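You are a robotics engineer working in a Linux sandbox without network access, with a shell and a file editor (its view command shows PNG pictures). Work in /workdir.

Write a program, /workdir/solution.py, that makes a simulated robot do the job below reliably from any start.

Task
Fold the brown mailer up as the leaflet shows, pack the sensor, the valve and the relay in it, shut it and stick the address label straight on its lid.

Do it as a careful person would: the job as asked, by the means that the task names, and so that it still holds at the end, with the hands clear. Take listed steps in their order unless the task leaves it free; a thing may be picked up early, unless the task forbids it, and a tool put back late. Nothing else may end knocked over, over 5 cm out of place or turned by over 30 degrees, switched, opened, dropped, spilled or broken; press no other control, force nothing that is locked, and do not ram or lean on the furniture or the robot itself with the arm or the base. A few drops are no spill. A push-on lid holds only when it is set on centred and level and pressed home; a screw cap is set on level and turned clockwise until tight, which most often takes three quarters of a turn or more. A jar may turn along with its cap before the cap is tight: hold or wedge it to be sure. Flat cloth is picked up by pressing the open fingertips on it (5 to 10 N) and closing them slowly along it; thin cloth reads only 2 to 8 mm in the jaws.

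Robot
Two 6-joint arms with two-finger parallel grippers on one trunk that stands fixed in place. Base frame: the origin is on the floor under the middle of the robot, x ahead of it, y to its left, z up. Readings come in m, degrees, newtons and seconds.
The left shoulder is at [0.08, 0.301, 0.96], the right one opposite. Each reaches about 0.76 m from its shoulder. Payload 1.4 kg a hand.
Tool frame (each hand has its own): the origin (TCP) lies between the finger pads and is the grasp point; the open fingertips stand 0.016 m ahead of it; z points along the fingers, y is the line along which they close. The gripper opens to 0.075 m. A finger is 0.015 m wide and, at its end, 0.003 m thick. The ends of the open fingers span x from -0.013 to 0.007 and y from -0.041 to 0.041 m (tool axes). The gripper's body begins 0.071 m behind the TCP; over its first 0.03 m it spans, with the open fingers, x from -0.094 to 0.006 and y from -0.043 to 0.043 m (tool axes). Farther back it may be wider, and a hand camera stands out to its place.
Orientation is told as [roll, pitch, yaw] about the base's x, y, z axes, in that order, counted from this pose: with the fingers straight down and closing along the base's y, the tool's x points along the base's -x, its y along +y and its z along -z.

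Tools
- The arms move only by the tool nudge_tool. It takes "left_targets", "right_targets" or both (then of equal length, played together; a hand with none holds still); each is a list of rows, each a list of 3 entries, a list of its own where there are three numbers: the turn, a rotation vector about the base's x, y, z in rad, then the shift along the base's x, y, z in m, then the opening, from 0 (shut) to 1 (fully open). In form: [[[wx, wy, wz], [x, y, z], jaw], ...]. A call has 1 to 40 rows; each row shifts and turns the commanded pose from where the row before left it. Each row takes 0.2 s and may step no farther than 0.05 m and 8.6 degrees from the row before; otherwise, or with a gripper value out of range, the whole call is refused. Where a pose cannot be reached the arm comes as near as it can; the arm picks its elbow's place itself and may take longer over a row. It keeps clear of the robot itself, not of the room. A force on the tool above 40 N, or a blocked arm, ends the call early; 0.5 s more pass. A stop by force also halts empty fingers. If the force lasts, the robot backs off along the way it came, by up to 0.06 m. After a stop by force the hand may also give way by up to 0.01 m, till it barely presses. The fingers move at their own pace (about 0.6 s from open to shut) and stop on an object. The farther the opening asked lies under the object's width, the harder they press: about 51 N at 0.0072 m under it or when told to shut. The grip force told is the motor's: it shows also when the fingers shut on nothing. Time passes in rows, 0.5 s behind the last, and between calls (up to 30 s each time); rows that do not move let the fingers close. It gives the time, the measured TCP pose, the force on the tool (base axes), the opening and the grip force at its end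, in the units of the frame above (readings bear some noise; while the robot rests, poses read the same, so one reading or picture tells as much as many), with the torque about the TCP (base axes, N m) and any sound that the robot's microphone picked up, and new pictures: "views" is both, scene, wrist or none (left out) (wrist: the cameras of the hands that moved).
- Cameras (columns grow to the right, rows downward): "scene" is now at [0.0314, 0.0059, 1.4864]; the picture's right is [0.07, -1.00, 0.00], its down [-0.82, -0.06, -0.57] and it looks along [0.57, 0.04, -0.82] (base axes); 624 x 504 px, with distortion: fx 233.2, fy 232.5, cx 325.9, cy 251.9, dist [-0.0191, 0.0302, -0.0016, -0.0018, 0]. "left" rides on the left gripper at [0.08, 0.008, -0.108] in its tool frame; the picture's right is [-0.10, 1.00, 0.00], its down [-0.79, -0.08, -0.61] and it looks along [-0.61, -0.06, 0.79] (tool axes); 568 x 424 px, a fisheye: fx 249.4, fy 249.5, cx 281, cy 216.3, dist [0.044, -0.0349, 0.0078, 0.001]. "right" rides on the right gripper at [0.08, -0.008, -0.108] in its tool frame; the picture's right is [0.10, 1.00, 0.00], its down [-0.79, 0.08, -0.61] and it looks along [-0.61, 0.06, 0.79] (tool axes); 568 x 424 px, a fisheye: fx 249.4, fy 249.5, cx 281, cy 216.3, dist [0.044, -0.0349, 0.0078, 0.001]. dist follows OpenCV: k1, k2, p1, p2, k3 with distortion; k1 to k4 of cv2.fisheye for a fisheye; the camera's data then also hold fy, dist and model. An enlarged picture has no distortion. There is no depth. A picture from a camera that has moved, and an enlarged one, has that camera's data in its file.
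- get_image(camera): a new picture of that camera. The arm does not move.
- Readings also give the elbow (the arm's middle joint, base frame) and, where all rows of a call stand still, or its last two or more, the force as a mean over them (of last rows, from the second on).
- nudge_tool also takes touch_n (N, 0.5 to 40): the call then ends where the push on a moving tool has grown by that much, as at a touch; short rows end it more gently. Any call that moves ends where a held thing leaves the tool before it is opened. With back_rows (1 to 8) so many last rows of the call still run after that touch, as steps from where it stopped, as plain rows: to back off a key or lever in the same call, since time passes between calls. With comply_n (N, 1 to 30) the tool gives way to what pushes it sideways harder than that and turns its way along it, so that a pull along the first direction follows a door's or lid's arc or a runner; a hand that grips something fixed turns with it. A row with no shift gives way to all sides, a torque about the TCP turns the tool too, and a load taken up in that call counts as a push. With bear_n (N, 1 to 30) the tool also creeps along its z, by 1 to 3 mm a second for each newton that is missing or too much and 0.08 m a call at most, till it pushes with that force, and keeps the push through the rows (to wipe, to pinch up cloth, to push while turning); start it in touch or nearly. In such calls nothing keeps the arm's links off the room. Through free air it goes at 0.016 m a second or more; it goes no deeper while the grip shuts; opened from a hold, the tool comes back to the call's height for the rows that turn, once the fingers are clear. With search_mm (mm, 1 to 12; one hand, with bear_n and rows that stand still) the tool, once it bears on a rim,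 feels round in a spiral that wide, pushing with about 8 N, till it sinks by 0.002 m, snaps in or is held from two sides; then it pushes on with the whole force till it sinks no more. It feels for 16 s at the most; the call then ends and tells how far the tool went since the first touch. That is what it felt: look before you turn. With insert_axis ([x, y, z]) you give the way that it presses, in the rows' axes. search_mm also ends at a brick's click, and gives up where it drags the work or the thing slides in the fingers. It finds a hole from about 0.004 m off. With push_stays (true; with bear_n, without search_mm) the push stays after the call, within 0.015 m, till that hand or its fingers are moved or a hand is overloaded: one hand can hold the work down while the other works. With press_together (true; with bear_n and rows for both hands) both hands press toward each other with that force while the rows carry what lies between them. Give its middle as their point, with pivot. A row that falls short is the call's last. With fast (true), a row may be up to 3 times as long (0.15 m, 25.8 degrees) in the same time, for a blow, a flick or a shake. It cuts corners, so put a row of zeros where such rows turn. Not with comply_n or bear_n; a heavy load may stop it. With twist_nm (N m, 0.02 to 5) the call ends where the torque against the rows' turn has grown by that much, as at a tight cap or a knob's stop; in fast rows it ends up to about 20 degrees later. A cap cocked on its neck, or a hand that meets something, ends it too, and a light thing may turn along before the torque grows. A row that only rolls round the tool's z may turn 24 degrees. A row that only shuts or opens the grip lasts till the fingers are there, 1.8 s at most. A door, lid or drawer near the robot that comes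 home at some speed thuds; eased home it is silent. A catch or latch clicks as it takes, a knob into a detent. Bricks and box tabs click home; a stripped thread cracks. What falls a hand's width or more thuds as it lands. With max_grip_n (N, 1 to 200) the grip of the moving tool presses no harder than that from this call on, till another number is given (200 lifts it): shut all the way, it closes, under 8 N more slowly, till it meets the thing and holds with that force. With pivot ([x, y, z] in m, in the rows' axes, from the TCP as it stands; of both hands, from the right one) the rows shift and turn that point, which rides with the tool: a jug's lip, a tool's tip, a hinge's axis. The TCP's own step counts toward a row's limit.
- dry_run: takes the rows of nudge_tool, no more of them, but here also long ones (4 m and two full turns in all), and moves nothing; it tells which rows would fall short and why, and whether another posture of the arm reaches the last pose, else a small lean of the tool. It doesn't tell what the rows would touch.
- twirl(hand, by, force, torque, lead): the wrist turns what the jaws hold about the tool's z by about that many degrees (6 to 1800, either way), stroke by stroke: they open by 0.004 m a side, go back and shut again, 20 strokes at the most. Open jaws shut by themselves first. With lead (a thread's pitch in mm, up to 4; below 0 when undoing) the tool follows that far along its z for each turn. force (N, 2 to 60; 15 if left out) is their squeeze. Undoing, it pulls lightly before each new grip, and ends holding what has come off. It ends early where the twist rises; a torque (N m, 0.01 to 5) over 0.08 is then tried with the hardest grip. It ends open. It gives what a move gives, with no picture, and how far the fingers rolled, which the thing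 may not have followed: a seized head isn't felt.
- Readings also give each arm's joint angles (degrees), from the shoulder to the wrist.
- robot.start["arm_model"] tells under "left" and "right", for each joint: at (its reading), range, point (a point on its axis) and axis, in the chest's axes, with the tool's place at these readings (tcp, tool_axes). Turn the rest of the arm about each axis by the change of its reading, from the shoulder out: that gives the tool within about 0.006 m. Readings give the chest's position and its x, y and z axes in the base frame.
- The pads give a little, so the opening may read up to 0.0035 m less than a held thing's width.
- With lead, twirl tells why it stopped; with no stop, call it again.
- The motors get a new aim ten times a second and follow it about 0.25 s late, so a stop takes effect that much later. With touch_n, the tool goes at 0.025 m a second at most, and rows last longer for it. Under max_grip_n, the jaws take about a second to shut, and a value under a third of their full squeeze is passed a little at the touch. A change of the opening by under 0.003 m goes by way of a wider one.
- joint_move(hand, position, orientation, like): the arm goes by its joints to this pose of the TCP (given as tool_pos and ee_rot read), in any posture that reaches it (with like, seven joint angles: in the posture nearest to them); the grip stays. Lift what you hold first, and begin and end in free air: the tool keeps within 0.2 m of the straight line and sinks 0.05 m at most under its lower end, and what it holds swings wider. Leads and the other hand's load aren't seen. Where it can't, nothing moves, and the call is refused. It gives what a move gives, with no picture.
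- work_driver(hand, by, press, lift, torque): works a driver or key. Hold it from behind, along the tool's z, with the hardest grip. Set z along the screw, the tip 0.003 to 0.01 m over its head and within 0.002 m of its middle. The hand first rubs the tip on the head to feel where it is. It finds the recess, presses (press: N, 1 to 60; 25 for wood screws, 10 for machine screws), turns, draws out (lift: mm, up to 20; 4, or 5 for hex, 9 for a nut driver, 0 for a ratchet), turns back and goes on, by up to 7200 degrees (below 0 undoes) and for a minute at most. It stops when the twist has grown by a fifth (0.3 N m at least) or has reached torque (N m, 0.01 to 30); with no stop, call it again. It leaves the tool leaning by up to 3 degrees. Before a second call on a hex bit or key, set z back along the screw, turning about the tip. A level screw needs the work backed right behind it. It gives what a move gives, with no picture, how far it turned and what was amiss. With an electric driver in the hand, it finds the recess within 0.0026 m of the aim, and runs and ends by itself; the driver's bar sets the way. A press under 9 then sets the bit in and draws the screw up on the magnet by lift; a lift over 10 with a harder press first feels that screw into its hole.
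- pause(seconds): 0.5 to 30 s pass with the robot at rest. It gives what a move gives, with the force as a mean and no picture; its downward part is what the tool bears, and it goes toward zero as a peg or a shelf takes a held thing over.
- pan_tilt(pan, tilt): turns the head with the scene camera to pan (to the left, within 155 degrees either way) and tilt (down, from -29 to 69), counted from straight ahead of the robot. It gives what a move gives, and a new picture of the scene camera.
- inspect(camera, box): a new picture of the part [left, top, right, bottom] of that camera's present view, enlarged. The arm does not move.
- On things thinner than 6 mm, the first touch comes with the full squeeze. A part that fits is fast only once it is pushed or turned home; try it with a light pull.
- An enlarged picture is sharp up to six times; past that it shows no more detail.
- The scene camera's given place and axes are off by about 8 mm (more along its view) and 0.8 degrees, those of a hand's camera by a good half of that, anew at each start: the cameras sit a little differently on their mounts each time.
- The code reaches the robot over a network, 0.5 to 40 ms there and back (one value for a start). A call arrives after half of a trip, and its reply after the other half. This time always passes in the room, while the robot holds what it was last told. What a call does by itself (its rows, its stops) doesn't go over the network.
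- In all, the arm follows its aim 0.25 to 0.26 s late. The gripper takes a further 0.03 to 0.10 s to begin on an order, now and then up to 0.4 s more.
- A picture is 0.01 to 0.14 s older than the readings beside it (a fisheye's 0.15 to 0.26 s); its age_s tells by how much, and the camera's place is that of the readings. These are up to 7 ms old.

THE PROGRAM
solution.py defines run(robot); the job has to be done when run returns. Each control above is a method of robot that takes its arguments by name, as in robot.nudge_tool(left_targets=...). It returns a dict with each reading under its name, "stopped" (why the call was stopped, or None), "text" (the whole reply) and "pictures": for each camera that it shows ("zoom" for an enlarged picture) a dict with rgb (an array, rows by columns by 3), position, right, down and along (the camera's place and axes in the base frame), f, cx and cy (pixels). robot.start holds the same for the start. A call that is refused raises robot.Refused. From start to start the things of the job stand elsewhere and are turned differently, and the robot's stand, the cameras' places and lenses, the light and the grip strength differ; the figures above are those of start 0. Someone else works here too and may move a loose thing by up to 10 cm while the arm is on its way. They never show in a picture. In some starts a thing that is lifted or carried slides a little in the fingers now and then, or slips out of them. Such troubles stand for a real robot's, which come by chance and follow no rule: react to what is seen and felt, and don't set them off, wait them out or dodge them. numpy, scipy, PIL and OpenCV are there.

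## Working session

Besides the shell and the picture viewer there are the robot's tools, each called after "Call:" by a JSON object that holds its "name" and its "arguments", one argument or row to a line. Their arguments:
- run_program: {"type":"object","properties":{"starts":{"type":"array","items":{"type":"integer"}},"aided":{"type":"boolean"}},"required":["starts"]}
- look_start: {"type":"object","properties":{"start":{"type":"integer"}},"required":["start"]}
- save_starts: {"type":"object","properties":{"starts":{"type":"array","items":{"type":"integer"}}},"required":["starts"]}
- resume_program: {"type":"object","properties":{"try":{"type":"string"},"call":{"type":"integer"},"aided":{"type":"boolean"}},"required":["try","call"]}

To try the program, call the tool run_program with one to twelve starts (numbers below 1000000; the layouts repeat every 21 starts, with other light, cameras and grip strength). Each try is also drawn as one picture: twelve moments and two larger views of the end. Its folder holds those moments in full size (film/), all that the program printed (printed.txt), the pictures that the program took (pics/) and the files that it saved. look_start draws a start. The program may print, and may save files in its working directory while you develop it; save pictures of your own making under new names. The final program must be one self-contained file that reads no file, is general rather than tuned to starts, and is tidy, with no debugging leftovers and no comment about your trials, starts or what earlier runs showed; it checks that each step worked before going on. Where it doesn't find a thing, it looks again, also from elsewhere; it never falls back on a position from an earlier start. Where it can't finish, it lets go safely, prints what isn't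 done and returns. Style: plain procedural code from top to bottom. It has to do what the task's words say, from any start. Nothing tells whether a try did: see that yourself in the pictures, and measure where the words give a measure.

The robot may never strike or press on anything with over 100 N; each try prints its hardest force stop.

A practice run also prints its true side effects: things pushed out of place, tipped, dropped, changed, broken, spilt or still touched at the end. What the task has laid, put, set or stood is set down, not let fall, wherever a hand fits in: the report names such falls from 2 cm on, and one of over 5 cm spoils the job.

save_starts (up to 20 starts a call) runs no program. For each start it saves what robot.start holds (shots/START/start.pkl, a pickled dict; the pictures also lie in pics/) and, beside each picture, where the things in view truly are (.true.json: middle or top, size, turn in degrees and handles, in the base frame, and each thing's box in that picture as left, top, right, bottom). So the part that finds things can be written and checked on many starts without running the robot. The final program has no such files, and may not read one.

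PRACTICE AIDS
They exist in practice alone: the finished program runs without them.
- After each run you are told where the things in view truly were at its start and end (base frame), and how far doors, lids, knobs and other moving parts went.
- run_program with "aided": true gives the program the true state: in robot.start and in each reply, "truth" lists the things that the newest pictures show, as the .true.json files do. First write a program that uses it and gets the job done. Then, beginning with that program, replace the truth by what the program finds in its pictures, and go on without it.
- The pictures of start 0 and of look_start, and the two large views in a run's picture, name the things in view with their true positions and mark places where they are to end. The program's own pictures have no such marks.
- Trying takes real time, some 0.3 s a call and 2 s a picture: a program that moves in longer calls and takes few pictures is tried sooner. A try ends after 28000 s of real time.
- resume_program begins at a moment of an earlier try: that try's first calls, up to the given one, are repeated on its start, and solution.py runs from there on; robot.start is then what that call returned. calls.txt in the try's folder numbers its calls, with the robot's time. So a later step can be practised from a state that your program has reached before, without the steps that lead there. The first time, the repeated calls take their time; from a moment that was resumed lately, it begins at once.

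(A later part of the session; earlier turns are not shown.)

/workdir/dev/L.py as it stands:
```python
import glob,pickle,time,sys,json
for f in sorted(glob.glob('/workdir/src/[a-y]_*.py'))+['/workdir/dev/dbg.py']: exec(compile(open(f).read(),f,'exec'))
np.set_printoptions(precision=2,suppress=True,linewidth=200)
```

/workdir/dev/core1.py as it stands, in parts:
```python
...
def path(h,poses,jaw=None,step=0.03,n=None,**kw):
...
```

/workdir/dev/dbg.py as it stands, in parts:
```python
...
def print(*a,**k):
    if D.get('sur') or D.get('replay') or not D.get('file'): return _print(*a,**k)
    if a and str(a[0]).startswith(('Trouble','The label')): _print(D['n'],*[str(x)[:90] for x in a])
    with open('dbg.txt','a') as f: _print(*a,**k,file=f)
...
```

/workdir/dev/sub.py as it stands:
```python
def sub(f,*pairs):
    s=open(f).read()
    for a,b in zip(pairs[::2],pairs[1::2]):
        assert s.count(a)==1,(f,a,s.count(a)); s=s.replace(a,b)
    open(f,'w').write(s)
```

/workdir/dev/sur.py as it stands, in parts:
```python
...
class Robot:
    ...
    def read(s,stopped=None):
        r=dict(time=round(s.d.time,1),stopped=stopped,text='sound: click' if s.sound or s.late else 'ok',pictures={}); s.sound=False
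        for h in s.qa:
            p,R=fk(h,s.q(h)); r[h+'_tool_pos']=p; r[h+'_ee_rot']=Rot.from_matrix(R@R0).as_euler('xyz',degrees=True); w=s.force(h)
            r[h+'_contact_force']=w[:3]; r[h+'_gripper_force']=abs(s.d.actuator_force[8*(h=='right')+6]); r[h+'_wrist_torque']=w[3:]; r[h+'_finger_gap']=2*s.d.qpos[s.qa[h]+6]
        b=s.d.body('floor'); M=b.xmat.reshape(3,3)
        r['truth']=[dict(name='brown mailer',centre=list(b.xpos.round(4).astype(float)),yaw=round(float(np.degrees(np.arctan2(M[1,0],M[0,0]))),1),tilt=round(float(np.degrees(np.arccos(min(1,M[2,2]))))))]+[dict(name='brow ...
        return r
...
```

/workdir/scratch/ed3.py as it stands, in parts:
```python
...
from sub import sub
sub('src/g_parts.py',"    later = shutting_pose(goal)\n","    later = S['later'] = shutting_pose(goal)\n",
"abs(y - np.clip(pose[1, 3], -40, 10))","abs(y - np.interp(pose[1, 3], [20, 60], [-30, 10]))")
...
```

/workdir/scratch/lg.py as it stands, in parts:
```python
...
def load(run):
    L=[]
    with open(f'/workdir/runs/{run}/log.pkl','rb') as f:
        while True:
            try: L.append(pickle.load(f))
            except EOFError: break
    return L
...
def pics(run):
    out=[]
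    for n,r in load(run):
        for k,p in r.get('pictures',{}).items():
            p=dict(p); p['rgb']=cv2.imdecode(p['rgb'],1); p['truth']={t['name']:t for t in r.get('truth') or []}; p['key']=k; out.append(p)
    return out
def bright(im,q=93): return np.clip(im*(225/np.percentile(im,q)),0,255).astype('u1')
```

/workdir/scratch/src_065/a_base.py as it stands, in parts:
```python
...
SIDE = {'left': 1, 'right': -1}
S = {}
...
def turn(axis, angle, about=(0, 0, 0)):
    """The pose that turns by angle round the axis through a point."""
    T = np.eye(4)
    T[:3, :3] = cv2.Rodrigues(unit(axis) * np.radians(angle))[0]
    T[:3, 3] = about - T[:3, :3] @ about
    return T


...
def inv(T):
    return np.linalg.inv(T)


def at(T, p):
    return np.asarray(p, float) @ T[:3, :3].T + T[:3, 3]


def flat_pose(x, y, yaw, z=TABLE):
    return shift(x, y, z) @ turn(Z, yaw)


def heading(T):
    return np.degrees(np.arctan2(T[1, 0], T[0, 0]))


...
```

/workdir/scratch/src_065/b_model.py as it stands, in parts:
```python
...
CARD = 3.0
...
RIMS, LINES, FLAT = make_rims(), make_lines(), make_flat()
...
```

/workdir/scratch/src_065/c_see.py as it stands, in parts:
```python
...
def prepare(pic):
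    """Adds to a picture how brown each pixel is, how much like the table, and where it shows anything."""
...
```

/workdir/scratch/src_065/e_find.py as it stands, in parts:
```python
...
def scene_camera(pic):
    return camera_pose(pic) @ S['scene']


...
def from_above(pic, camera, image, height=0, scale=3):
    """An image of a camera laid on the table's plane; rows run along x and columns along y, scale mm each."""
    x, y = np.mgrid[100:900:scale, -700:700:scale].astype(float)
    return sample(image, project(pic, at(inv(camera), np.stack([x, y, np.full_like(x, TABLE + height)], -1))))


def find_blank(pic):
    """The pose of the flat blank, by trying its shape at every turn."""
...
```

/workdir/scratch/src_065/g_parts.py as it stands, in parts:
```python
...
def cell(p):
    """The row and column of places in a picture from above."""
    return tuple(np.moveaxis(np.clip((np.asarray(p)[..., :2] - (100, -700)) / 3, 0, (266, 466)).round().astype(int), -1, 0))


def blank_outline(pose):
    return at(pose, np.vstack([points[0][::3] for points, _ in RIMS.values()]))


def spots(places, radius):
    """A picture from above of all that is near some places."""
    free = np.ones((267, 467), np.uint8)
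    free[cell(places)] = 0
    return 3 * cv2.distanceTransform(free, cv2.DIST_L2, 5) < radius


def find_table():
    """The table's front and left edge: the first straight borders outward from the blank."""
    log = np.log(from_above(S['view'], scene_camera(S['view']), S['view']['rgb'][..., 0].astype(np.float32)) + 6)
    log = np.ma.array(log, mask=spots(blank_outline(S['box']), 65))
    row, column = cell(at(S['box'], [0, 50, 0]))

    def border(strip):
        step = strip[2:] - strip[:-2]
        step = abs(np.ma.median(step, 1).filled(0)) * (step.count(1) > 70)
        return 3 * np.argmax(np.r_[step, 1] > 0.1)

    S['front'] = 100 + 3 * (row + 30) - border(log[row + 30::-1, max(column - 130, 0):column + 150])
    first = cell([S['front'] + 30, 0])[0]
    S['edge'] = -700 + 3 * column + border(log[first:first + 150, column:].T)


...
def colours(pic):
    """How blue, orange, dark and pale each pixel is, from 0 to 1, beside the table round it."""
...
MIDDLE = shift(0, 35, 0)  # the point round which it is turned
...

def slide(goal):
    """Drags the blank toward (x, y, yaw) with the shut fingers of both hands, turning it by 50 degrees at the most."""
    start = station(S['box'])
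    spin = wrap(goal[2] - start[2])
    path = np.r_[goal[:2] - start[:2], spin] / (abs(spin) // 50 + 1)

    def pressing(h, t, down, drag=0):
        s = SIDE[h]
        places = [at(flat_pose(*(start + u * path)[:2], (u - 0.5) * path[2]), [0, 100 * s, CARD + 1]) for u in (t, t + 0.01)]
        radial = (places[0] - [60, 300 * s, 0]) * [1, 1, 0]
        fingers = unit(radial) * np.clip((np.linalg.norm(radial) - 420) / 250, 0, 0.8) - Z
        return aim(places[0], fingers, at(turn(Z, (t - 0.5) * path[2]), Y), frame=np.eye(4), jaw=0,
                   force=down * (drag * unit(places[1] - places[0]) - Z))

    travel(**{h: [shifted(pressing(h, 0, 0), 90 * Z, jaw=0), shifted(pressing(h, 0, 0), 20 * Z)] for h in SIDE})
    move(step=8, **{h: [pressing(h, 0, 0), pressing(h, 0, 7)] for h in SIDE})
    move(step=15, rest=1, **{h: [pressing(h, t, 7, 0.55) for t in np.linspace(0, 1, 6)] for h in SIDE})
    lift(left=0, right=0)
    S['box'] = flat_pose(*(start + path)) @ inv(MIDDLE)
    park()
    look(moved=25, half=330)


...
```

```bash
cd /workdir; cut -c1-220 runs/065_start17/dbg.txt | head -60; echo ------; cut -c1-220 runs/065_start19/dbg.txt | head -70
```

```text
  margin 7 left -12 0 [ 37.  78.  14. 100.  78. -44.]
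[29] calibration [ 0.1  1.  -1.2  1.7  1.3 -2.1] [ 0.2 -0.8  1.   0.1  0.9  1.3] [array([-2.7, -3.1, 10.9]), array([1.2, 2.4, 3.2])] 0.58 8 |  box[-1.  3.  1.] y1 t0
[32] look  [-0.1  0.1 -0. ] {} 0.98 |  box[-1.  3.  1.] y1 t0
[33] part valve 0.71 559 112 114 |  box[-1.  3.  1.] y1 t0
[33] part valve 0.26 536 167 285 |  box[-1.  3.  1.] y1 t0
[33] part relay 0.66 602 200 156 |  box[-1.  3.  1.] y1 t0
[52] Traceback (most recent call last):
  File "solution.py", line 2209, in attempt
    step(*arguments)
    ~~~~^^^^^^^^^^^^
  File "solution.py", line 2055, in survey
    find_parts(*PARTS)
    ~~~~~~~~~~^^^^^^^^
  File "solution.py", line 1328, in find_parts
    raise Failed('the %s is not to be seen' % missing[0])
<run_path>.Failed: the sensor is not to be seen
 |  box[-1.  3.  1.] y1 t0
Trouble: the sensor is not to be seen
  margin 61 left -10 0 [ 37.  78.  14. 100.  78. -44.]
[83] calibration [ 0.   0.8 -0.8  1.6  1.3 -2.1] [ 0.3 -0.8  1.1  0.   1.   1.4] [array([-2.7, -3.1, 10.9]), array([1.2, 2.4, 3.1])] 0.54 8 |  box[-0.  3.  1.] y1 t0
[86] look  [-0.1 -0.1 -0. ] {} 0.97 |  box[-0.  3.  1.] y1 t0
[87] part valve 0.7 558 112 114 |  box[-0.  3.  1.] y1 t0
[87] part valve 0.27 536 167 285 |  box[-0.  3.  1.] y1 t0
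[87] part relay 0.64 601 199 153 |  box[-0.  3.  1.] y1 t0
[106] Traceback (most recent call last):
  File "solution.py", line 2209, in attempt
    step(*arguments)
    ~~~~^^^^^^^^^^^^
  File "solution.py", line 2055, in survey
    find_parts(*PARTS)
    ~~~~~~~~~~^^^^^^^^
  File "solution.py", line 1328, in find_parts
    raise Failed('the %s is not to be seen' % missing[0])
<run_path>.Failed: the sensor is not to be seen
 |  box[-0.  3.  1.] y1 t0
Trouble: the sensor is not to be seen
  margin 115 left -11 0 [ 37.  78.  14. 100.  78. -44.]
[137] calibration [ 0.   0.8 -0.8  1.6  1.3 -2.1] [ 0.3 -0.8  1.1  0.   0.9  1.4] [array([-2.7, -3.1, 10.9]), array([1.2, 2.4, 3.1])] 0.55 8 |  box[0. 3. 1.] y1 t0
[140] look  [-0.   0.1 -0. ] {} 0.97 |  box[0. 3. 1.] y1 t0
[141] part valve 0.72 557 113 117 |  box[0. 3. 1.] y1 t0
[141] part valve 0.27 536 167 285 |  box[0. 3. 1.] y1 t0
[141] part relay 0.65 602 203 156 |  box[0. 3. 1.] y1 t0
[160] Traceback (most recent call last):
  File "solution.py", line 2209, in attempt
    step(*arguments)
    ~~~~^^^^^^^^^^^^
  File "solution.py", line 2055, in survey
    find_parts(*PARTS)
    ~~~~~~~~~~^^^^^^^^
  File "solution.py", line 1328, in find_parts
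    raise Failed('the %s is not to be seen' % missing[0])
<run_path>.Failed: the sensor is not to be seen
 |  box[0. 3. 1.] y1 t0
Trouble: the sensor is not to be seen
------
  margin 7 left -12 0 [ 37.  78.  14. 100.  78. -44.]
[29] calibration [-0.1 -0.2  0.8 -0.4 -0.2  0.6] [-0.1 -0.8  1.  -0.7 -0.   0.1] [array([-1.5,  2.1, -2.2]), array([ 6.3, -5.5, -4.2])] 0.5 8 |  box[-1.  1.  1.] y1 t0
[32] look  [-0.1  0.1 -0. ] {} 0.99 |  box[-1.  1.  1.] y1 t0
[33] part valve 0.3 586 148 255 |  box[-1.  1.  1.] y1 t0
[33] part valve 0.7 650 66 -3 |  box[-1.  1.  1.] y1 t0
[33] part relay 0.71 541 283 6 |  box[-1.  1.  1.] y1 t0
[33] part sensor 0.64 574 161 252 |  box[-1.  1.  1.] y1 t0
CHECKPOINT 01 call 33 t 51.2
   done: finding the things
[33] route [[ 494.2 -155.9  -88.6]
 [ 430.   -30.   -90. ]] |  box[-1.  1.  1.] y1 t0
[33] carry valve left 40 -3 |  box[-1.  1.  1.] y1 t0
[36] part valve 0.66 647 66 0 |  box[-1.  1.  1.] y1 t0
[36] part valve 0.67 647 66 -3 |  box[-1.  1.  1.] y1 t0
[36] seen (array([-3. , -0.2]), 0) |  box[-1.  1.  1.] y1 t0
[40] grip l at [-220.2  194.1   13.3] miss [-2.1  1.2 -0.2] rot [0.2 0.3 0.1] F [ 0.6 -3.4  3.3] gap 26.3 grip 59
[45] down l at [-471.1   -8.4   10.5] miss [-0.1 -2.2 -3. ] rot [-0.4  0.1 -0.1] F [-0.  -0.6  1.3] gap 26.3 grip 59
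[51] part valve 0.23 391 22 267 |  box[-1.  1.  1.] y1 t0
[51] part valve 0.71 445 312 0 |  box[-1.  1.  1.] y1 t0
[51] part valve 0.3 586 149 255 |  box[-1.  1.  1.] y1 t0
[51] part relay 0.71 541 283 6 |  box[-1.  1.  1.] y1 t0
[51] part sensor 0.64 574 162 252 |  box[-1.  1.  1.] y1 t0
[51] carry sensor left 30 -96 |  box[-1.  1.  1.] y1 t0
[54] part sensor 0.56 570 162 252 |  box[-1.  1.  1.] y1 t0
[54] part sensor 0.54 569 162 252 |  box[-1.  1.  1.] y1 t0
[54] seen (array([ 1.1, -3.4]), 0) |  box[-1.  1.  1.] y1 t0
[58] grip l at [-314.   119.6   12.1] miss [ 1.5  1.4 -1.4] rot [ 0.2 -0.2 -0.1] F [-0.3 -3.4  0.1] gap 41.1 grip 59
[64] down l at [-466.5  191.2   12.6] miss [-0.2 -0.6 -0.9] rot [-0.3 -0.  -0.1] F [0.6 0.5 1.7] gap 41.1 grip 59
[70] part valve 0.71 445 312 0 |  box[-1.  1.  1.] y1 t0
[70] part relay 0.71 541 282 6 |  box[-1.  1.  1.] y1 t0
[70] part sensor 0.65 645 311 0 |  box[-1.  1.  1.] y1 t0
  ! 73 ['stopped in row 9 (right hand): the force on the tool passed its limit at 40 N (the readings are from after the stop); the commanded pose is now the measured one']
[77] look  [-0.  -0.1 -0. ] {} 0.01 |  box[ 292. -150.  189.] y1 t12
[77] Traceback (most recent call last):
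  File "solution.py", line 2209, in attempt
    step(*arguments)
    ~~~~^^^^^^^^^^^^
  File "solution.py", line 1617, in place_blank
    slide_to(route[-1], 1)
    ~~~~~~~~^^^^^^^^^^^^^^
  File "solution.py", line 1603, in slide_to
    slide(stop)
    ~~~~~^^^^^^
  File "solution.py", line 1595, in slide
    look(moved=25, half=330)
    ~~~~^^^^^^^^^^^^^^^^^^^^
  File "solution.py", line 814, in look
    require(share > 0.4 or not needed, 'the mailer does not look as it should')
    ~~~~~~~^^^^^^^^^^^^^^^^^^^^^^^^^^^^^^^^^^^^^^^^^^^^^^^^^^^^^^^^^^^^^^^^^^^^
  File "solution.py", line 419, in require
    raise Failed(trouble)
<run_path>.Failed: the mailer does not look as it should
 |  box[ 292. -150.  189.] y1 t12
Trouble: the mailer does not look as it should
[81] look  [0.  1.3 0.7] {} 0.01 |  box[ 288. -146.  190.] y-0 t10
[81] Traceback (most recent call last):
  File "solution.py", line 2208, in attempt
    look_anew(unsure)
    ~~~~~~~~~^^^^^^^^
  File "solution.py", line 2195, in look_anew
    check(15, **dict.fromkeys(unsure, 35))
    ~~~~~^^^^^^^^^^^^^^^^^^^^^^^^^^^^^^^^^
  File "solution.py", line 848, in check
    return look(moved=moved, unsure=unsure)
  File "solution.py", line 814, in look
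    require(share > 0.4 or not needed, 'the mailer does not look as it should')
    ~~~~~~~^^^^^^^^^^^^^^^^^^^^^^^^^^^^^^^^^^^^^^^^^^^^^^^^^^^^^^^^^^^^^^^^^^^^
  File "solution.py", line 419, in require
    raise Failed(trouble)
<run_path>.Failed: the mailer does not look as it should
```

```bash
cd /workdir; cat scratch/lg.py; cat dev/r.py; ls runs/065_start19 | head -30; ls runs/065_start17/pics | head -30; sed -n 1,60p src/c_see.py
```

```text
exec(open('/workdir/dev/L.py').read())
def load(run):
    L=[]
    with open(f'/workdir/runs/{run}/log.pkl','rb') as f:
        while True:
            try: L.append(pickle.load(f))
            except EOFError: break
    return L
def state(run,ck):
    S.update(pickle.loads(zlib.decompress(base64.b64decode(open(f'/workdir/runs/{run}/ck_{ck}.txt').read()))))
def pics(run):
    out=[]
    for n,r in load(run):
        for k,p in r.get('pictures',{}).items():
            p=dict(p); p['rgb']=cv2.imdecode(p['rgb'],1); p['truth']={t['name']:t for t in r.get('truth') or []}; p['key']=k; out.append(p)
    return out
def bright(im,q=93): return np.clip(im*(225/np.percentile(im,q)),0,255).astype('u1')
"r.py run checkpoint a b [n0]: readings of calls a..b in the mailer's axes"
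exec(open('/workdir/scratch/lg.py').read())
np.set_printoptions(precision=0,suppress=True)
run=sys.argv[1]; ck=sys.argv[2]; a,b=int(sys.argv[3]),int(sys.argv[4]); n0=int(sys.argv[5]) if len(sys.argv)>5 else 0
L=load(run); state(run,ck); last={}
for i,(n,r) in enumerate(L):
    k=n0+i+1
    if a<=k<=b and 'left_tool_pos' in r and n=='nudge_tool':
        S['reply']=r; o=''
        tr={t['name'].replace('brown mailer ',''):t for t in r.get('truth') or []}
        for h in SIDE:
            p=where(h,TIP)
            if h in last and np.abs(p-last[h]).max()<0.7: continue
            last[h]=p; z=(inv(S['box'])@tool_pose(h))[:3,2]
            o+=' %s%s z%s F%s g%.0f'%(h[0].upper(),p,100*z,S['box'][:3,:3].T@r[h+'_contact_force'],gap(h))
        print(k,re.sub(r'\. *',' ',o).replace('[ ','[').replace(' ]',']').replace('  ',' '),(r['stopped'] or '')[:60])
calls.txt
ck_01.n
ck_01.txt
dbg.txt
film
film.png
log.pkl
o032.jpg
o032.pkl
o077.jpg
o077.pkl
o081.jpg
o081.pkl
o085.jpg
o085.pkl
pics
printed.txt
solution.py
000_left.json
000_left.png
000_right.json
000_right.png
000_scene.json
000_scene.png
002_scene.json
002_scene.png
003_zoom.json
003_zoom.png
007_left.json
007_left.png
010_left.json
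010_left.png
014_left.json
014_left.png
018_left.json
018_left.png
023_right.json
023_right.png
027_right.json
027_right.png
031_right.json
031_right.png
034_right.json
034_right.png
038_scene.json
038_scene.png
039_zoom.json
039_zoom.png
# ---------------------------------------------------------------- pictures

def camera_pose(pic):
    T = shift(1000 * np.array(pic['position']))
    u, _, v = np.linalg.svd(np.column_stack([pic['right'], pic['down'], pic['along']]))
    T[:3, :3] = u @ v
    return T


def project(pic, p):
    """Pixels of points given in the camera's axes."""
    x, y, z = np.moveaxis(p, -1, 0)
    k = pic.get('dist')
    if 'fish' in str(pic.get('model')):
        r = np.hypot(x, y) + 1e-9
        t = np.minimum(np.arctan2(r, z), 1.6)
        g = t * (1 + k[0] * t ** 2 + k[1] * t ** 4 + k[2] * t ** 6 + k[3] * t ** 8) / r
        x, y = x * g, y * g
    else:
        x, y = x / np.maximum(z, 1), y / np.maximum(z, 1)
        if k is not None:
            r = np.minimum(x * x + y * y, 4)
            g = 1 + k[0] * r + k[1] * r * r
            x, y = x * g + 2 * k[2] * x * y + k[3] * (r + 2 * x * x), y * g + k[2] * (r + 2 * y * y) + 2 * k[3] * x * y
    return np.stack([pic['cx'] + pic['f'] * x, pic['cy'] + pic.get('fy', pic['f']) * y], -1)


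def sample(image, px):
    return cv2.remap(image, px.astype(np.float32), None, cv2.INTER_LINEAR, borderValue=0)


def prepare(pic):
    """Adds to a picture how brown each pixel is, how much like the table, and where it shows anything."""
    rgb = pic['rgb'].astype(np.float32)
    red, green, blue = np.moveaxis(cv2.GaussianBlur(rgb, (0, 0), 0.8) + 4, -1, 0)
    warm, mid = np.log(red / blue), np.log(green / blue)
    valid = np.ones(warm.shape, np.uint8)
    if 'fish' in str(pic.get('model')):
        valid[:] = 0
        cv2.circle(valid, (int(pic['cx']), int(pic['cy'])), 268, 1, -1)
    grey = (valid > 0) & (blue > 50) & (warm < 0.1) & (warm > -0.45)
    if grey.any():
        warm, mid = warm - np.median(warm[grey]), mid - np.median(mid[grey])
    pic['brown'] = ((warm > 0.3) & (warm < 1.15) & (mid > 0.42 * warm) & (mid < 0.8 * warm)).astype(np.float32)
    ratio = np.median((blue / red)[pic['brown'] > 0]) if pic['brown'].any() else 0.55
    pic['pale'] = rgb[..., 2] - 0.8 * ratio * rgb[..., 0]
    pic['red'] = cv2.GaussianBlur(rgb[..., 0] - 0.4 * rgb[..., 2], (0, 0), 1)
    pic['warm'], pic['valid'] = warm, cv2.erode(valid, np.ones((5, 5), np.uint8), borderValue=0)
    return pic


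def mailer_mask(pic, T, poses, scale=1):
    """The pixels that the mailer covers, with T leading from its axes to the camera's."""
    mask = np.zeros(np.multiply(pic['valid'].shape, scale), np.uint8)
    for name, (points, _) in RIMS.items():
        px = np.clip(project(pic, at(T @ poses[name], np.concatenate([points, points.mean(0)[None]]))), -3000, 3000)
        for face in ((px + 0.5) * scale - 0.5) * 8:
            cv2.fillPoly(mask, [face.astype(np.int32)], 1, shift=3)
    return mask
```

```bash
cd /workdir; cat > scratch/t17.py <<'E'
exec(open('/workdir/scratch/lg.py').read())
P=pics('065_start17')
z=[p for p in P if p['key']=='zoom']
print(len(z))
p=z[2]
print(p['truth'].keys())
ims=[cv2.resize(bright(p['rgb']),(620,496))]
q=prepare(dict(p)); m=colours(q)
ims.append(cv2.resize(np.dstack([m['blue']*255]*3).astype('u1'),(620,496)))
cv2.imwrite('scratch/m.png',np.hstack(ims)[...,::-1])
print(p['truth'].get('sensor'))
w=q['warm']; print(np.percentile(w,[0.1,0.5,1,5,50]))
E
python3 scratch/t17.py; python3 dev/r.py 065_start19 01 70 77
```

```text
36
dict_keys(['brown mailer', 'sensor', 'brown mailer inside', 'valve', 'relay', 'address label', 'brown mailer right front ear', 'brown mailer right inner wall', 'brown mailer right wall top', 'brown mailer right outer wall', 'label feeder', 'brown mailer front wall'])
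{'name': 'sensor', 'centre': [0.44, 0.187, 0.748], 'size': [0.064, 0.042, 0.017], 'yaw': -90.0, 'tilt': 0, 'foot_top_z': [0.74, 0.757]}
[-1.32 -0.99 -0.97 -0.83 -0.01]
71  L[-100 28 19] z[31 35 -88] F[1 -0 1] g0 R[97 27 23] z[ 0 4 -100] F[-0 0 1] g0 
72  L[-98 31 3] z[32 36 -88] F[-1 0 8] g0 R[97 32 3] z[ -0 6 -100] F[0 2 11] g0 
73  L[-163 7 5] z[18 24 -95] F[0 2 -0] g0 R[40 3 2] z[ 1 0 -100] F[-0 -2 0] g0 stopped in row 9 (right hand): the force on the tool passed 
74  L[-229 -20 1] z[ 2 7 -100] F[-0 -1 7] g0 R[-11 -17 2] z[ 5 4 -100] F[4 6 8] g0 
75  L[-223 -9 71] z[ 5 11 -99] F[-0 -0 -0] g0 R[-23 -24 72] z[ 1 2 -100] F[0 0 -1] g0 
76  L[-557 -174 204] z[ -0 1 -100] F[-0 2 2] g75 R[246 -196 205] z[ 2 -1 -100] F[0 1 1] g0 
```

View /workdir/scratch/m.png

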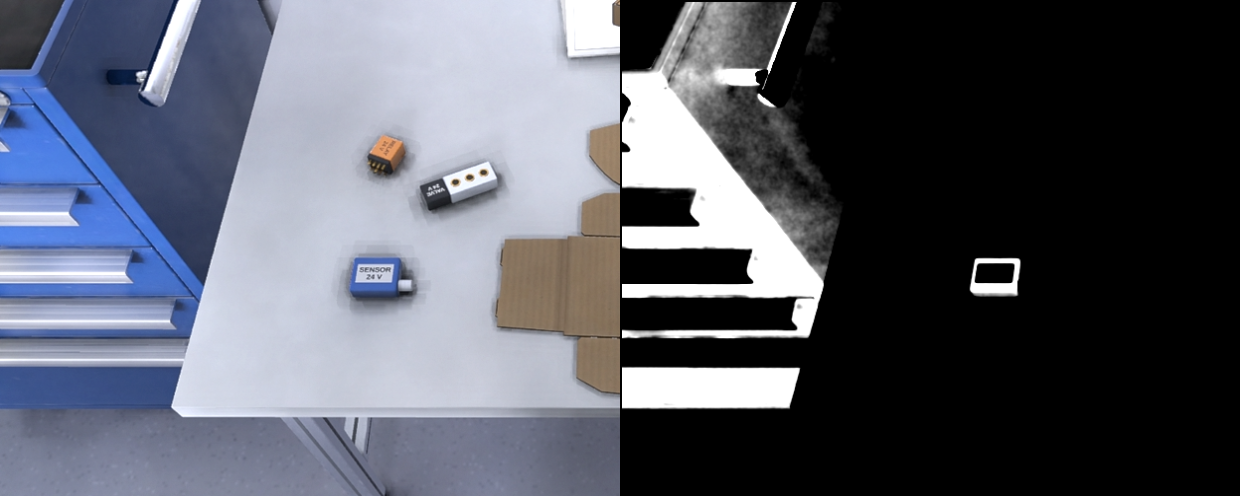

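```bash
cd /workdir; cat > scratch/t17.py <<'E'
exec(open('/workdir/scratch/lg.py').read())
import glob
P=pics('065_start17')
sc=[p for p in P if p['key']=='scene']
print(len(sc))
p=prepare(dict(sc[-1]))
o=pickle.load(open('runs/065_start17/o032.pkl','rb'))
print(type(o), [type(x) for x in o] if isinstance(o,(tuple,list)) else o.keys())
t=p['truth']; print({k:(v['centre'],v['yaw']) for k,v in t.items() if k in('brown mailer','label feeder')})
S['scene']=np.eye(4); S['view']=p
S['box']=find_blank(p); print(S['box'][:3,3],heading(S['box']))
find_table(); print(S['front'],S['edge'])
log = np.log(from_above(S['view'], scene_camera(S['view']), S['view']['rgb'][..., 0].astype(np.float32)) + 6)
m=spots(blank_outline(S['box']), 65)
im=from_above(p,scene_camera(p),p['rgb']); im=bright(im); im[m]//=2
cv2.imwrite('scratch/m.png',cv2.resize(im[::-1,::-1,::-1],None,fx=2,fy=2))
log=np.ma.array(log,mask=m)
row, column = cell(at(S['box'], [0, 50, 0]))
strip=log[row + 30::-1, max(column - 130, 0):column + 150]
step = strip[2:] - strip[:-2]
print(np.round(abs(np.ma.median(step, 1).filled(0)),2), step.count(1))
E
python3 scratch/t17.py
```

```text
6
<class 'tuple'> [<class 'dict'>, <class 'numpy.ndarray'>, <class 'dict'>]
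{'brown mailer': ([0.429, -0.166, 0.741], -92.0), 'label feeder': ([0.529, -0.5, 0.777], -105.0)}
[ 430. -170.  740.] -92.00000000026802
295 368
[0.   0.   0.   0.   0.   0.   0.   0.   0.   0.01 0.   0.   0.   0.   0.   0.01 0.01 0.01 0.01 0.   0.   0.   0.01 0.01 0.03 0.02 0.02 0.01 0.   0.   0.   0.01 0.   0.   0.08 0.08 0.06 0.01 0.02
 0.02 0.01 0.01 0.01 0.01 0.01 0.01 0.01 0.01 0.01 0.01 0.01 0.01 0.01 0.01 0.01 0.01 0.   0.   0.   0.   0.01 0.   0.   0.   0.   0.01 0.   0.   0.   0.   0.   0.   0.   0.   0.   0.   0.   0.
 0.   0.   0.   0.   0.   0.01 0.   0.   0.   0.   0.   0.01 0.01 0.07 0.3  0.43 0.09 0.   0.01 0.   0.   0.   0.   0.   0.   0.   0.   0.01 0.01 0.   0.   0.   0.   0.   0.   0.   0.   0.   0.
 0.   0.   0.   0.   0.   0.   0.01 0.05 0.37 0.5  0.21 0.01 0.01 0.   0.   0.   0.   0.   0.01 0.01 0.   0.   0.   0.   0.   0.   0.   0.   0.   0.   0.   0.   0.   0.01 0.01 0.   0.01 0.01 0.01] [147 147 145 136 131 129 126 125 119 113 108 104 101  98  96  95  93  92  90  89  88  87  87  86  86  84  84  84  84  84  83  83  83  83  83  83  83  83  83  84  84  84  84  84  84  84  84  85  85
  84  84  84  84  84  83  83  83  83  83  83  83  84  84  84  84  84  85  86  86  87  87  88  89  90  91  92  94  95  97  99 100 103 106 111 117 123 124 127 129 134 144 146 146 147 148 149 151 152
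 154 156 158 161 164 167 170 174 178 184 199 209 246 280 280 280 280 280 280 280 280 280 280 280 280 280 280 280 280 280 280 280 280 280 280 280 280 280 280 280 280 280 280 280 280 280 280 280 280
 280 280 280 280 280 280 280 280 280]
```

View /workdir/scratch/m.png

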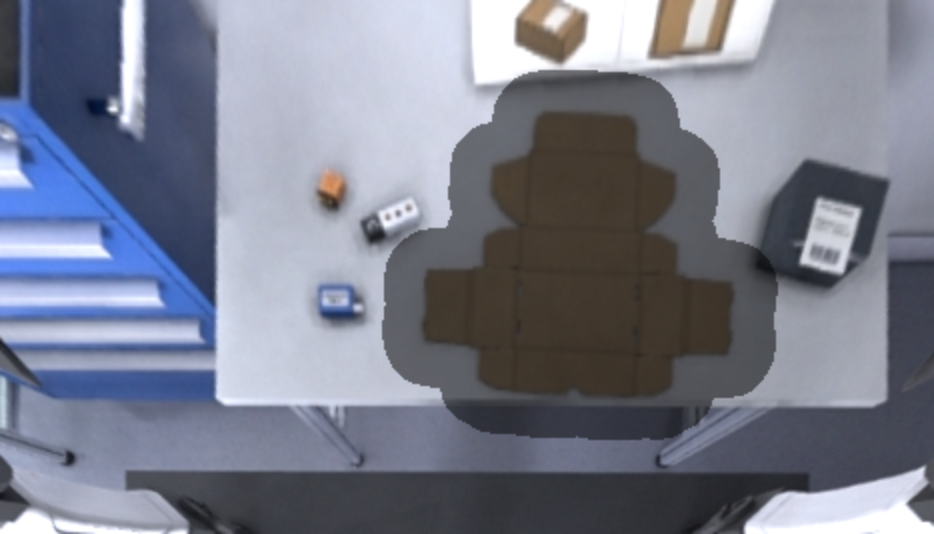

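```bash
cd /workdir; cat > scratch/evtable.py <<'E'
exec(open('/workdir/scratch/lg.py').read())
import glob,os
best={}
for d in sorted(glob.glob('runs/0[56]*_start*')):
    k=int(d.split('start')[1])
    if os.path.exists(d+'/log.pkl') and os.path.exists(d+'/dbg.txt') and 'calibration' in open(d+'/dbg.txt').read(): best.setdefault(k,[]).append(d[5:])
def first_pics(run):
    out=[]
    with open(f'/workdir/runs/{run}/log.pkl','rb') as f:
        for i in range(40):
            try: n,r=pickle.load(f)
            except EOFError: break
            if 'scene' in r.get('pictures',{}):
                p=dict(r['pictures']['scene']); p['rgb']=cv2.imdecode(p['rgb'],1); out.append(p)
    return out
V={}
for k in sorted(best):
    ps=first_pics(best[k][-1])
    if len(ps)>1: V[k]=ps[1]
pickle.dump(V,open('scratch/views.pkl','wb')); print(sorted(V))
E
python3 scratch/evtable.py
cat > scratch/evtable2.py <<'E'
exec(open('/workdir/scratch/lg.py').read())
V=pickle.load(open('scratch/views.pkl','rb'))
for k,p in V.items():
    p=prepare(p); S['scene']=np.eye(4); S['view']=p; S['box']=find_blank(p); find_table()
    o=[k,S['front'],S['edge'],'blank',round(blank_outline(S['box'])[:,0].min()),round(blank_outline(S['box'])[:,1].max())]
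    for rad,q in ((65,50),(65,33),(40,33),(40,25)):
        log = np.log(from_above(S['view'], scene_camera(S['view']), S['view']['rgb'][..., 0].astype(np.float32)) + 6)
        log[spots(blank_outline(S['box']), rad)]=np.nan
        row, column = cell(at(S['box'], [0, 50, 0]))
        def border(strip):
            step = strip[3:] - strip[:-3]
            n=np.isfinite(step).sum(1)
            a,b=np.nan_to_num(np.nanpercentile(step,[q,100-q],axis=1))
            s=np.maximum(a,-b)*(n>70)
            return s
        s=border(log[row + 30::-1, max(column - 130, 0):column + 150]); x=100+3*(row+30)-3*np.arange(len(s))
        first = cell([S['front'] + 30, 0])[0]
        t=border(log[first:first + 150, column:].T); y=-700+3*column+3*np.arange(len(t))
        o+=['| %.2f %.2f  %.2f %.2f'%(s[x>S['front']+12].max(),s[abs(x-S['front'])<12].max(),t[y<S['edge']-12].max(),t[abs(y-S['edge'])<12].max())]
    print(*o)
E
python3 -W ignore scratch/evtable2.py
```

```text
[0, 1, 2, 3, 4, 5, 6, 7, 8, 9, 10, 11, 12, 13, 14, 15, 16, 17, 18, 19]
0 253 581 blank 245 317 | 0.01 0.35  0.01 1.46 | 0.00 0.31  0.01 1.29 | 0.00 0.29  0.01 1.29 | 0.00 0.25  0.00 1.18
1 259 530 blank 285 244 | 0.05 0.51  0.02 1.39 | 0.01 0.36  0.01 1.27 | 0.01 0.30  0.01 1.27 | 0.00 0.26  0.01 1.13
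2 241 560 blank 199 303 | 0.01 0.70  0.01 1.19 | 0.00 0.40  0.00 1.10 | 0.00 0.39  0.00 1.10 | 0.00 0.31  0.00 1.05
3 247 422 blank 296 236 | 0.01 0.49  0.03 1.21 | 0.00 0.24  0.02 1.12 | 0.00 0.29  0.02 1.12 | 0.00 0.22  0.01 1.03
4 259 416 blank 308 134 | 0.01 0.46  0.01 1.15 | 0.00 0.40  0.01 1.12 | 0.00 0.36  0.01 1.12 | 0.00 0.34  0.00 1.09
5 199 371 blank 210 72 | 0.04 1.29  0.01 1.11 | 0.02 1.19  0.01 1.03 | 0.02 1.16  0.01 1.03 | 0.01 1.15  0.00 0.99
6 241 422 blank 173 125 | 0.01 0.43  0.01 1.21 | 0.00 0.37  0.01 1.13 | 0.00 0.37  0.01 1.13 | -0.00 0.35  0.01 1.03
7 211 515 blank 213 223 | 0.04 1.42  0.01 1.38 | 0.02 1.33  0.01 1.27 | 0.01 1.32  0.01 1.27 | 0.00 1.29  0.00 1.14
8 274 419 blank 278 160 | 0.02 0.45  0.02 1.26 | 0.01 0.37  0.01 1.14 | 0.00 0.35  0.01 1.14 | 0.00 0.28  0.01 1.11
9 253 377 blank 248 203 | 0.02 0.44  0.01 1.14 | 0.01 0.35  0.01 1.08 | 0.00 0.42  0.01 1.08 | -0.00 0.35  0.00 1.04
10 358 497 blank 265 210 | 0.01 0.54  0.01 1.19 | 0.00 0.21  0.00 1.11 | 0.00 0.19  0.00 1.11 | -0.00 0.17  0.00 1.09
11 262 416 blank 258 227 | 0.01 0.53  0.02 1.09 | 0.01 0.41  0.01 1.01 | 0.01 0.41  0.01 1.01 | 0.01 0.38  0.00 0.99
12 253 425 blank 275 186 | 0.03 0.41  0.02 1.10 | 0.01 0.36  0.01 1.01 | 0.01 0.34  0.01 1.01 | 0.00 0.32  0.01 0.93
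13 283 428 blank 273 113 | 0.02 0.51  0.01 1.30 | 0.01 0.47  0.00 1.23 | 0.01 0.44  0.00 1.23 | 0.00 0.42  0.00 1.20
14 211 422 blank 204 147 | 0.05 1.27  0.02 1.18 | 0.01 1.23  0.01 1.07 | 0.01 1.20  0.01 1.07 | 0.00 1.18  0.01 1.03
15 277 365 blank 243 70 | 0.04 0.27  0.02 0.99 | 0.01 0.10  0.00 0.91 | 0.01 0.12  0.00 0.91 | 0.00 0.04  0.00 0.90
16 202 527 blank 159 319 | 0.01 1.48  0.03 1.42 | 0.01 1.31  0.01 1.32 | 0.01 1.27  0.01 1.32 | 0.00 1.22  0.01 1.17
17 295 368 blank 303 62 | 0.12 0.51  0.01 0.92 | 0.01 0.41  0.01 0.81 | 0.01 0.36  0.01 0.81 | 0.01 0.32  0.00 0.77
18 211 458 blank 170 250 | 0.01 1.26  0.02 1.23 | 0.01 0.92  0.01 1.15 | 0.00 0.97  0.01 1.15 | 0.00 0.90  0.00 1.12
19 307 365 blank 343 72 | 0.02 0.39  0.06 1.03 | 0.01 0.30  0.02 0.96 | 0.01 0.32  0.03 0.96 | 0.01 0.29  0.02 0.91
```

```bash
cd /workdir; cat dev/o.py | head -20; python3 dev/o.py 065_start19 2 600 77 81
```

```text
"o.py run cols width n n n ... : montage of the program's own debug pictures"
import sys,glob,cv2,numpy as np
d=sys.argv[1]; d=d if '/' in d else f'/workdir/runs/{d}'; cols,w=int(sys.argv[2]),int(sys.argv[3]); a=sys.argv[4:]
F=sorted(glob.glob(d+'/o*.jpg'),key=lambda f:int(f.split('/o')[-1][:-4])); N=[int(f.split('/o')[-1][:-4]) for f in F]
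if a: F=[f for f,n in zip(F,N) if any(int(x.split('-')[0])<=n<=int(x.split('-')[-1]) for x in a)]
I=[]
for f in F:
    im=cv2.resize(cv2.imread(f),(w,int(w*0.78)),interpolation=cv2.INTER_AREA); cv2.putText(im,f.split('/o')[-1][:-4],(3,14),0,0.5,(0,0,255),2); I.append(im)
I+=[I[0]*0]*(-len(I)%cols); cv2.imwrite('/workdir/scratch/m.png',np.vstack([np.hstack(I[i:i+cols]) for i in range(0,len(I),cols)]))
```

View /workdir/runs/065_start19/film.png

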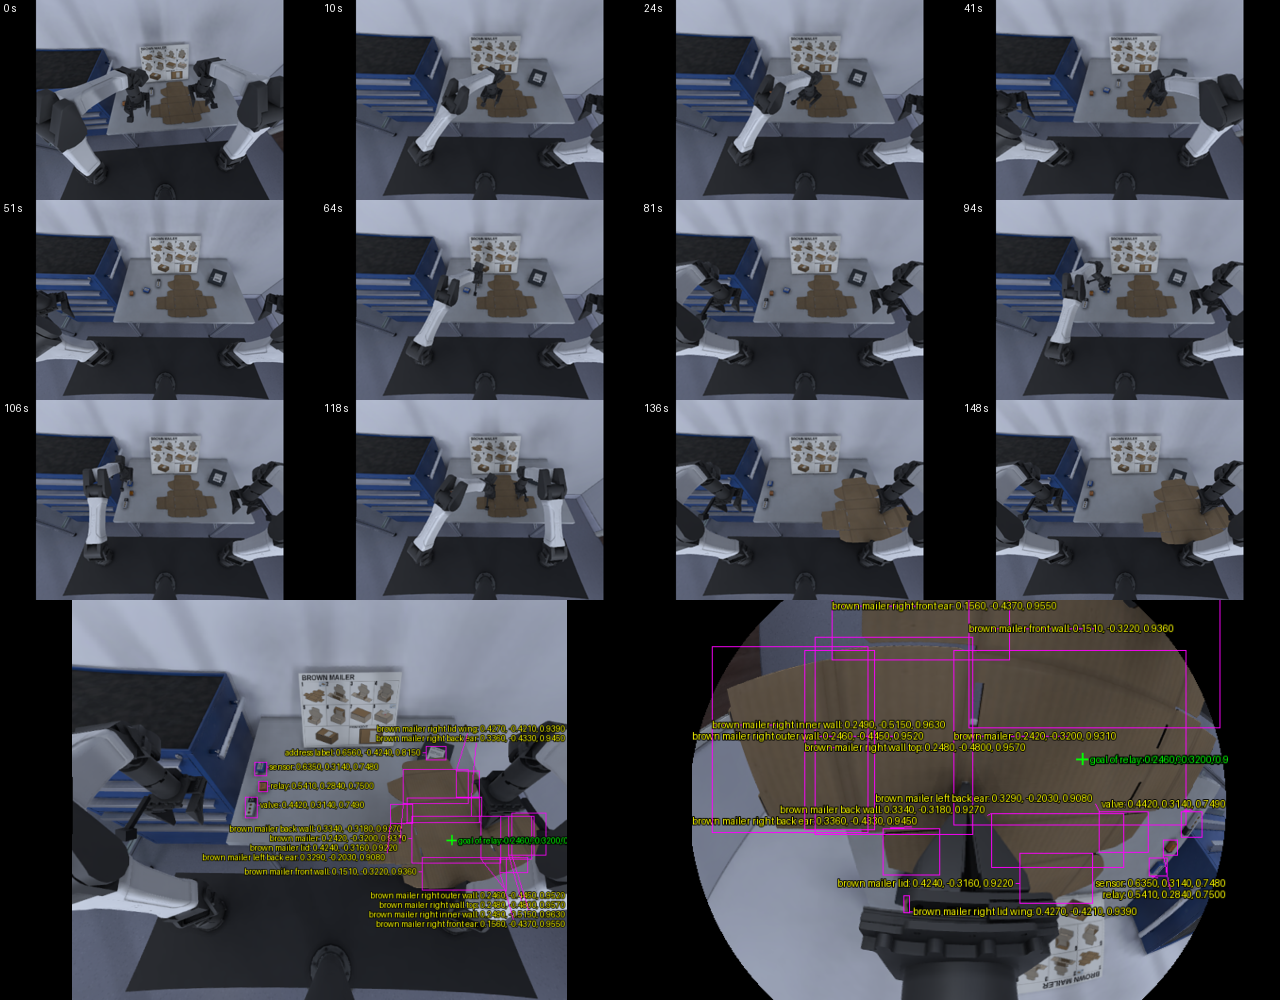

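```bash
cd /workdir; cat dev/sub.py; cat > scratch/ed.py <<'E'
exec(open('/workdir/dev/sub.py').read())
sub('src/g_parts.py','''    log = np.ma.array(log, mask=spots(blank_outline(S['box']), 65))
''','''    log[spots(blank_outline(S['box']), 45)] = np.nan
''','''        step = abs(np.ma.median(step, 1).filled(0)) * (step.count(1) > 70)
        return 3 * np.argmax(np.r_[step, 1] > 0.1)
''','''        alike = np.maximum((step > 0.08).sum(1), (step < -0.08).sum(1))
        return 3 * np.argmax(np.r_[alike > np.maximum(0.6 * np.isfinite(step).sum(1), 45), True])
''','''    def pressing(h, t, down, drag=0):
        s = SIDE[h]
        places = [at(flat_pose(*(start + u * path)[:2], (u - 0.5) * path[2]), [0, 100 * s, CARD + 1]) for u in (t, t + 0.01)]
''','''    def pressing(h, t, down, drag=0):
        s = SIDE[h]
        spot = solid_spot(at(MIDDLE @ turn(Z, -start[2] - 0.5 * path[2]), [0, 100 * s, 0]))
        places = [at(flat_pose(*(start + u * path)) @ inv(MIDDLE), [*spot, CARD + 1]) for u in (t, t + 0.01)]
''','''def slide(goal):
''','''def solid_spot(point):
    """The nearest place on the flat blank that is clear of its edges, creases and slots."""
    plain = cv2.dilate(FLAT, np.ones((33, 39))) == cv2.erode(FLAT, np.ones((33, 39)))
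    places = np.argwhere(plain & (FLAT > 0))[:, ::-1] - (250, 150)
    return places[np.linalg.norm(places - point[:2], axis=1).argmin()]


def slide(goal):
''')
E
python3 scratch/ed.py; cat dev/L.py | head -20
cat > scratch/t.py <<'E'
exec(open('/workdir/scratch/lg.py').read())
import time
V=pickle.load(open('scratch/views.pkl','rb'))
for k,p in V.items():
    p=prepare(p); S['scene']=np.eye(4); S['view']=p; S['box']=find_blank(p); find_table(); print(k,S['front'],S['edge'],end='; ')
t=time.time()
for a in range(0,360,15):
    p=at(MIDDLE@turn(Z,a),[0,100,0]); print(a,p[:2].round(),solid_spot(p))
print((time.time()-t)/24)
E
python3 scratch/t.py
```

```text
def sub(f,*pairs):
    s=open(f).read()
    for a,b in zip(pairs[::2],pairs[1::2]):
        assert s.count(a)==1,(f,a,s.count(a)); s=s.replace(a,b)
    open(f,'w').write(s)
import glob,pickle,time,sys,json
for f in sorted(glob.glob('/workdir/src/[a-y]_*.py'))+['/workdir/dev/dbg.py']: exec(compile(open(f).read(),f,'exec'))
np.set_printoptions(precision=2,suppress=True,linewidth=200)
0 253 581; 1 256 530; 2 241 560; 3 247 422; 4 253 416; 5 199 371; 6 235 422; 7 211 515; 8 274 419; 9 247 377; 10 346 497; 11 262 416; 12 253 425; 13 277 431; 14 211 422; 15 181 365; 16 202 527; 17 295 368; 18 211 458; 19 304 365; 0 [  0. 135.] [  0 140]
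15 [-26. 132.] [-26 140]
30 [-50. 122.] [-50 107]
45 [-71. 106.] [-70 106]
60 [-87.  85.] [-70  85]
75 [-97.  61.] [-109   78]
90 [-100.   35.] [-112   35]
105 [-97.   9.] [-112    9]
120 [-87. -15.] [-73 -15]
135 [-71. -36.] [-71 -36]
150 [-50. -52.] [-50 -42]
165 [-26. -62.] [-26 -75]
180 [ -0. -65.] [  0 -75]
195 [ 26. -62.] [ 26 -75]
210 [ 50. -52.] [ 50 -42]
225 [ 71. -36.] [ 71 -36]
240 [ 87. -15.] [ 73 -15]
255 [97.  9.] [112   9]
270 [100.  35.] [112  35]
285 [97. 61.] [109  78]
300 [87. 85.] [70 85]
315 [ 71. 106.] [ 70 106]
330 [ 50. 122.] [ 50 107]
345 [ 26. 132.] [ 26 140]
0.0022835334142049155
```

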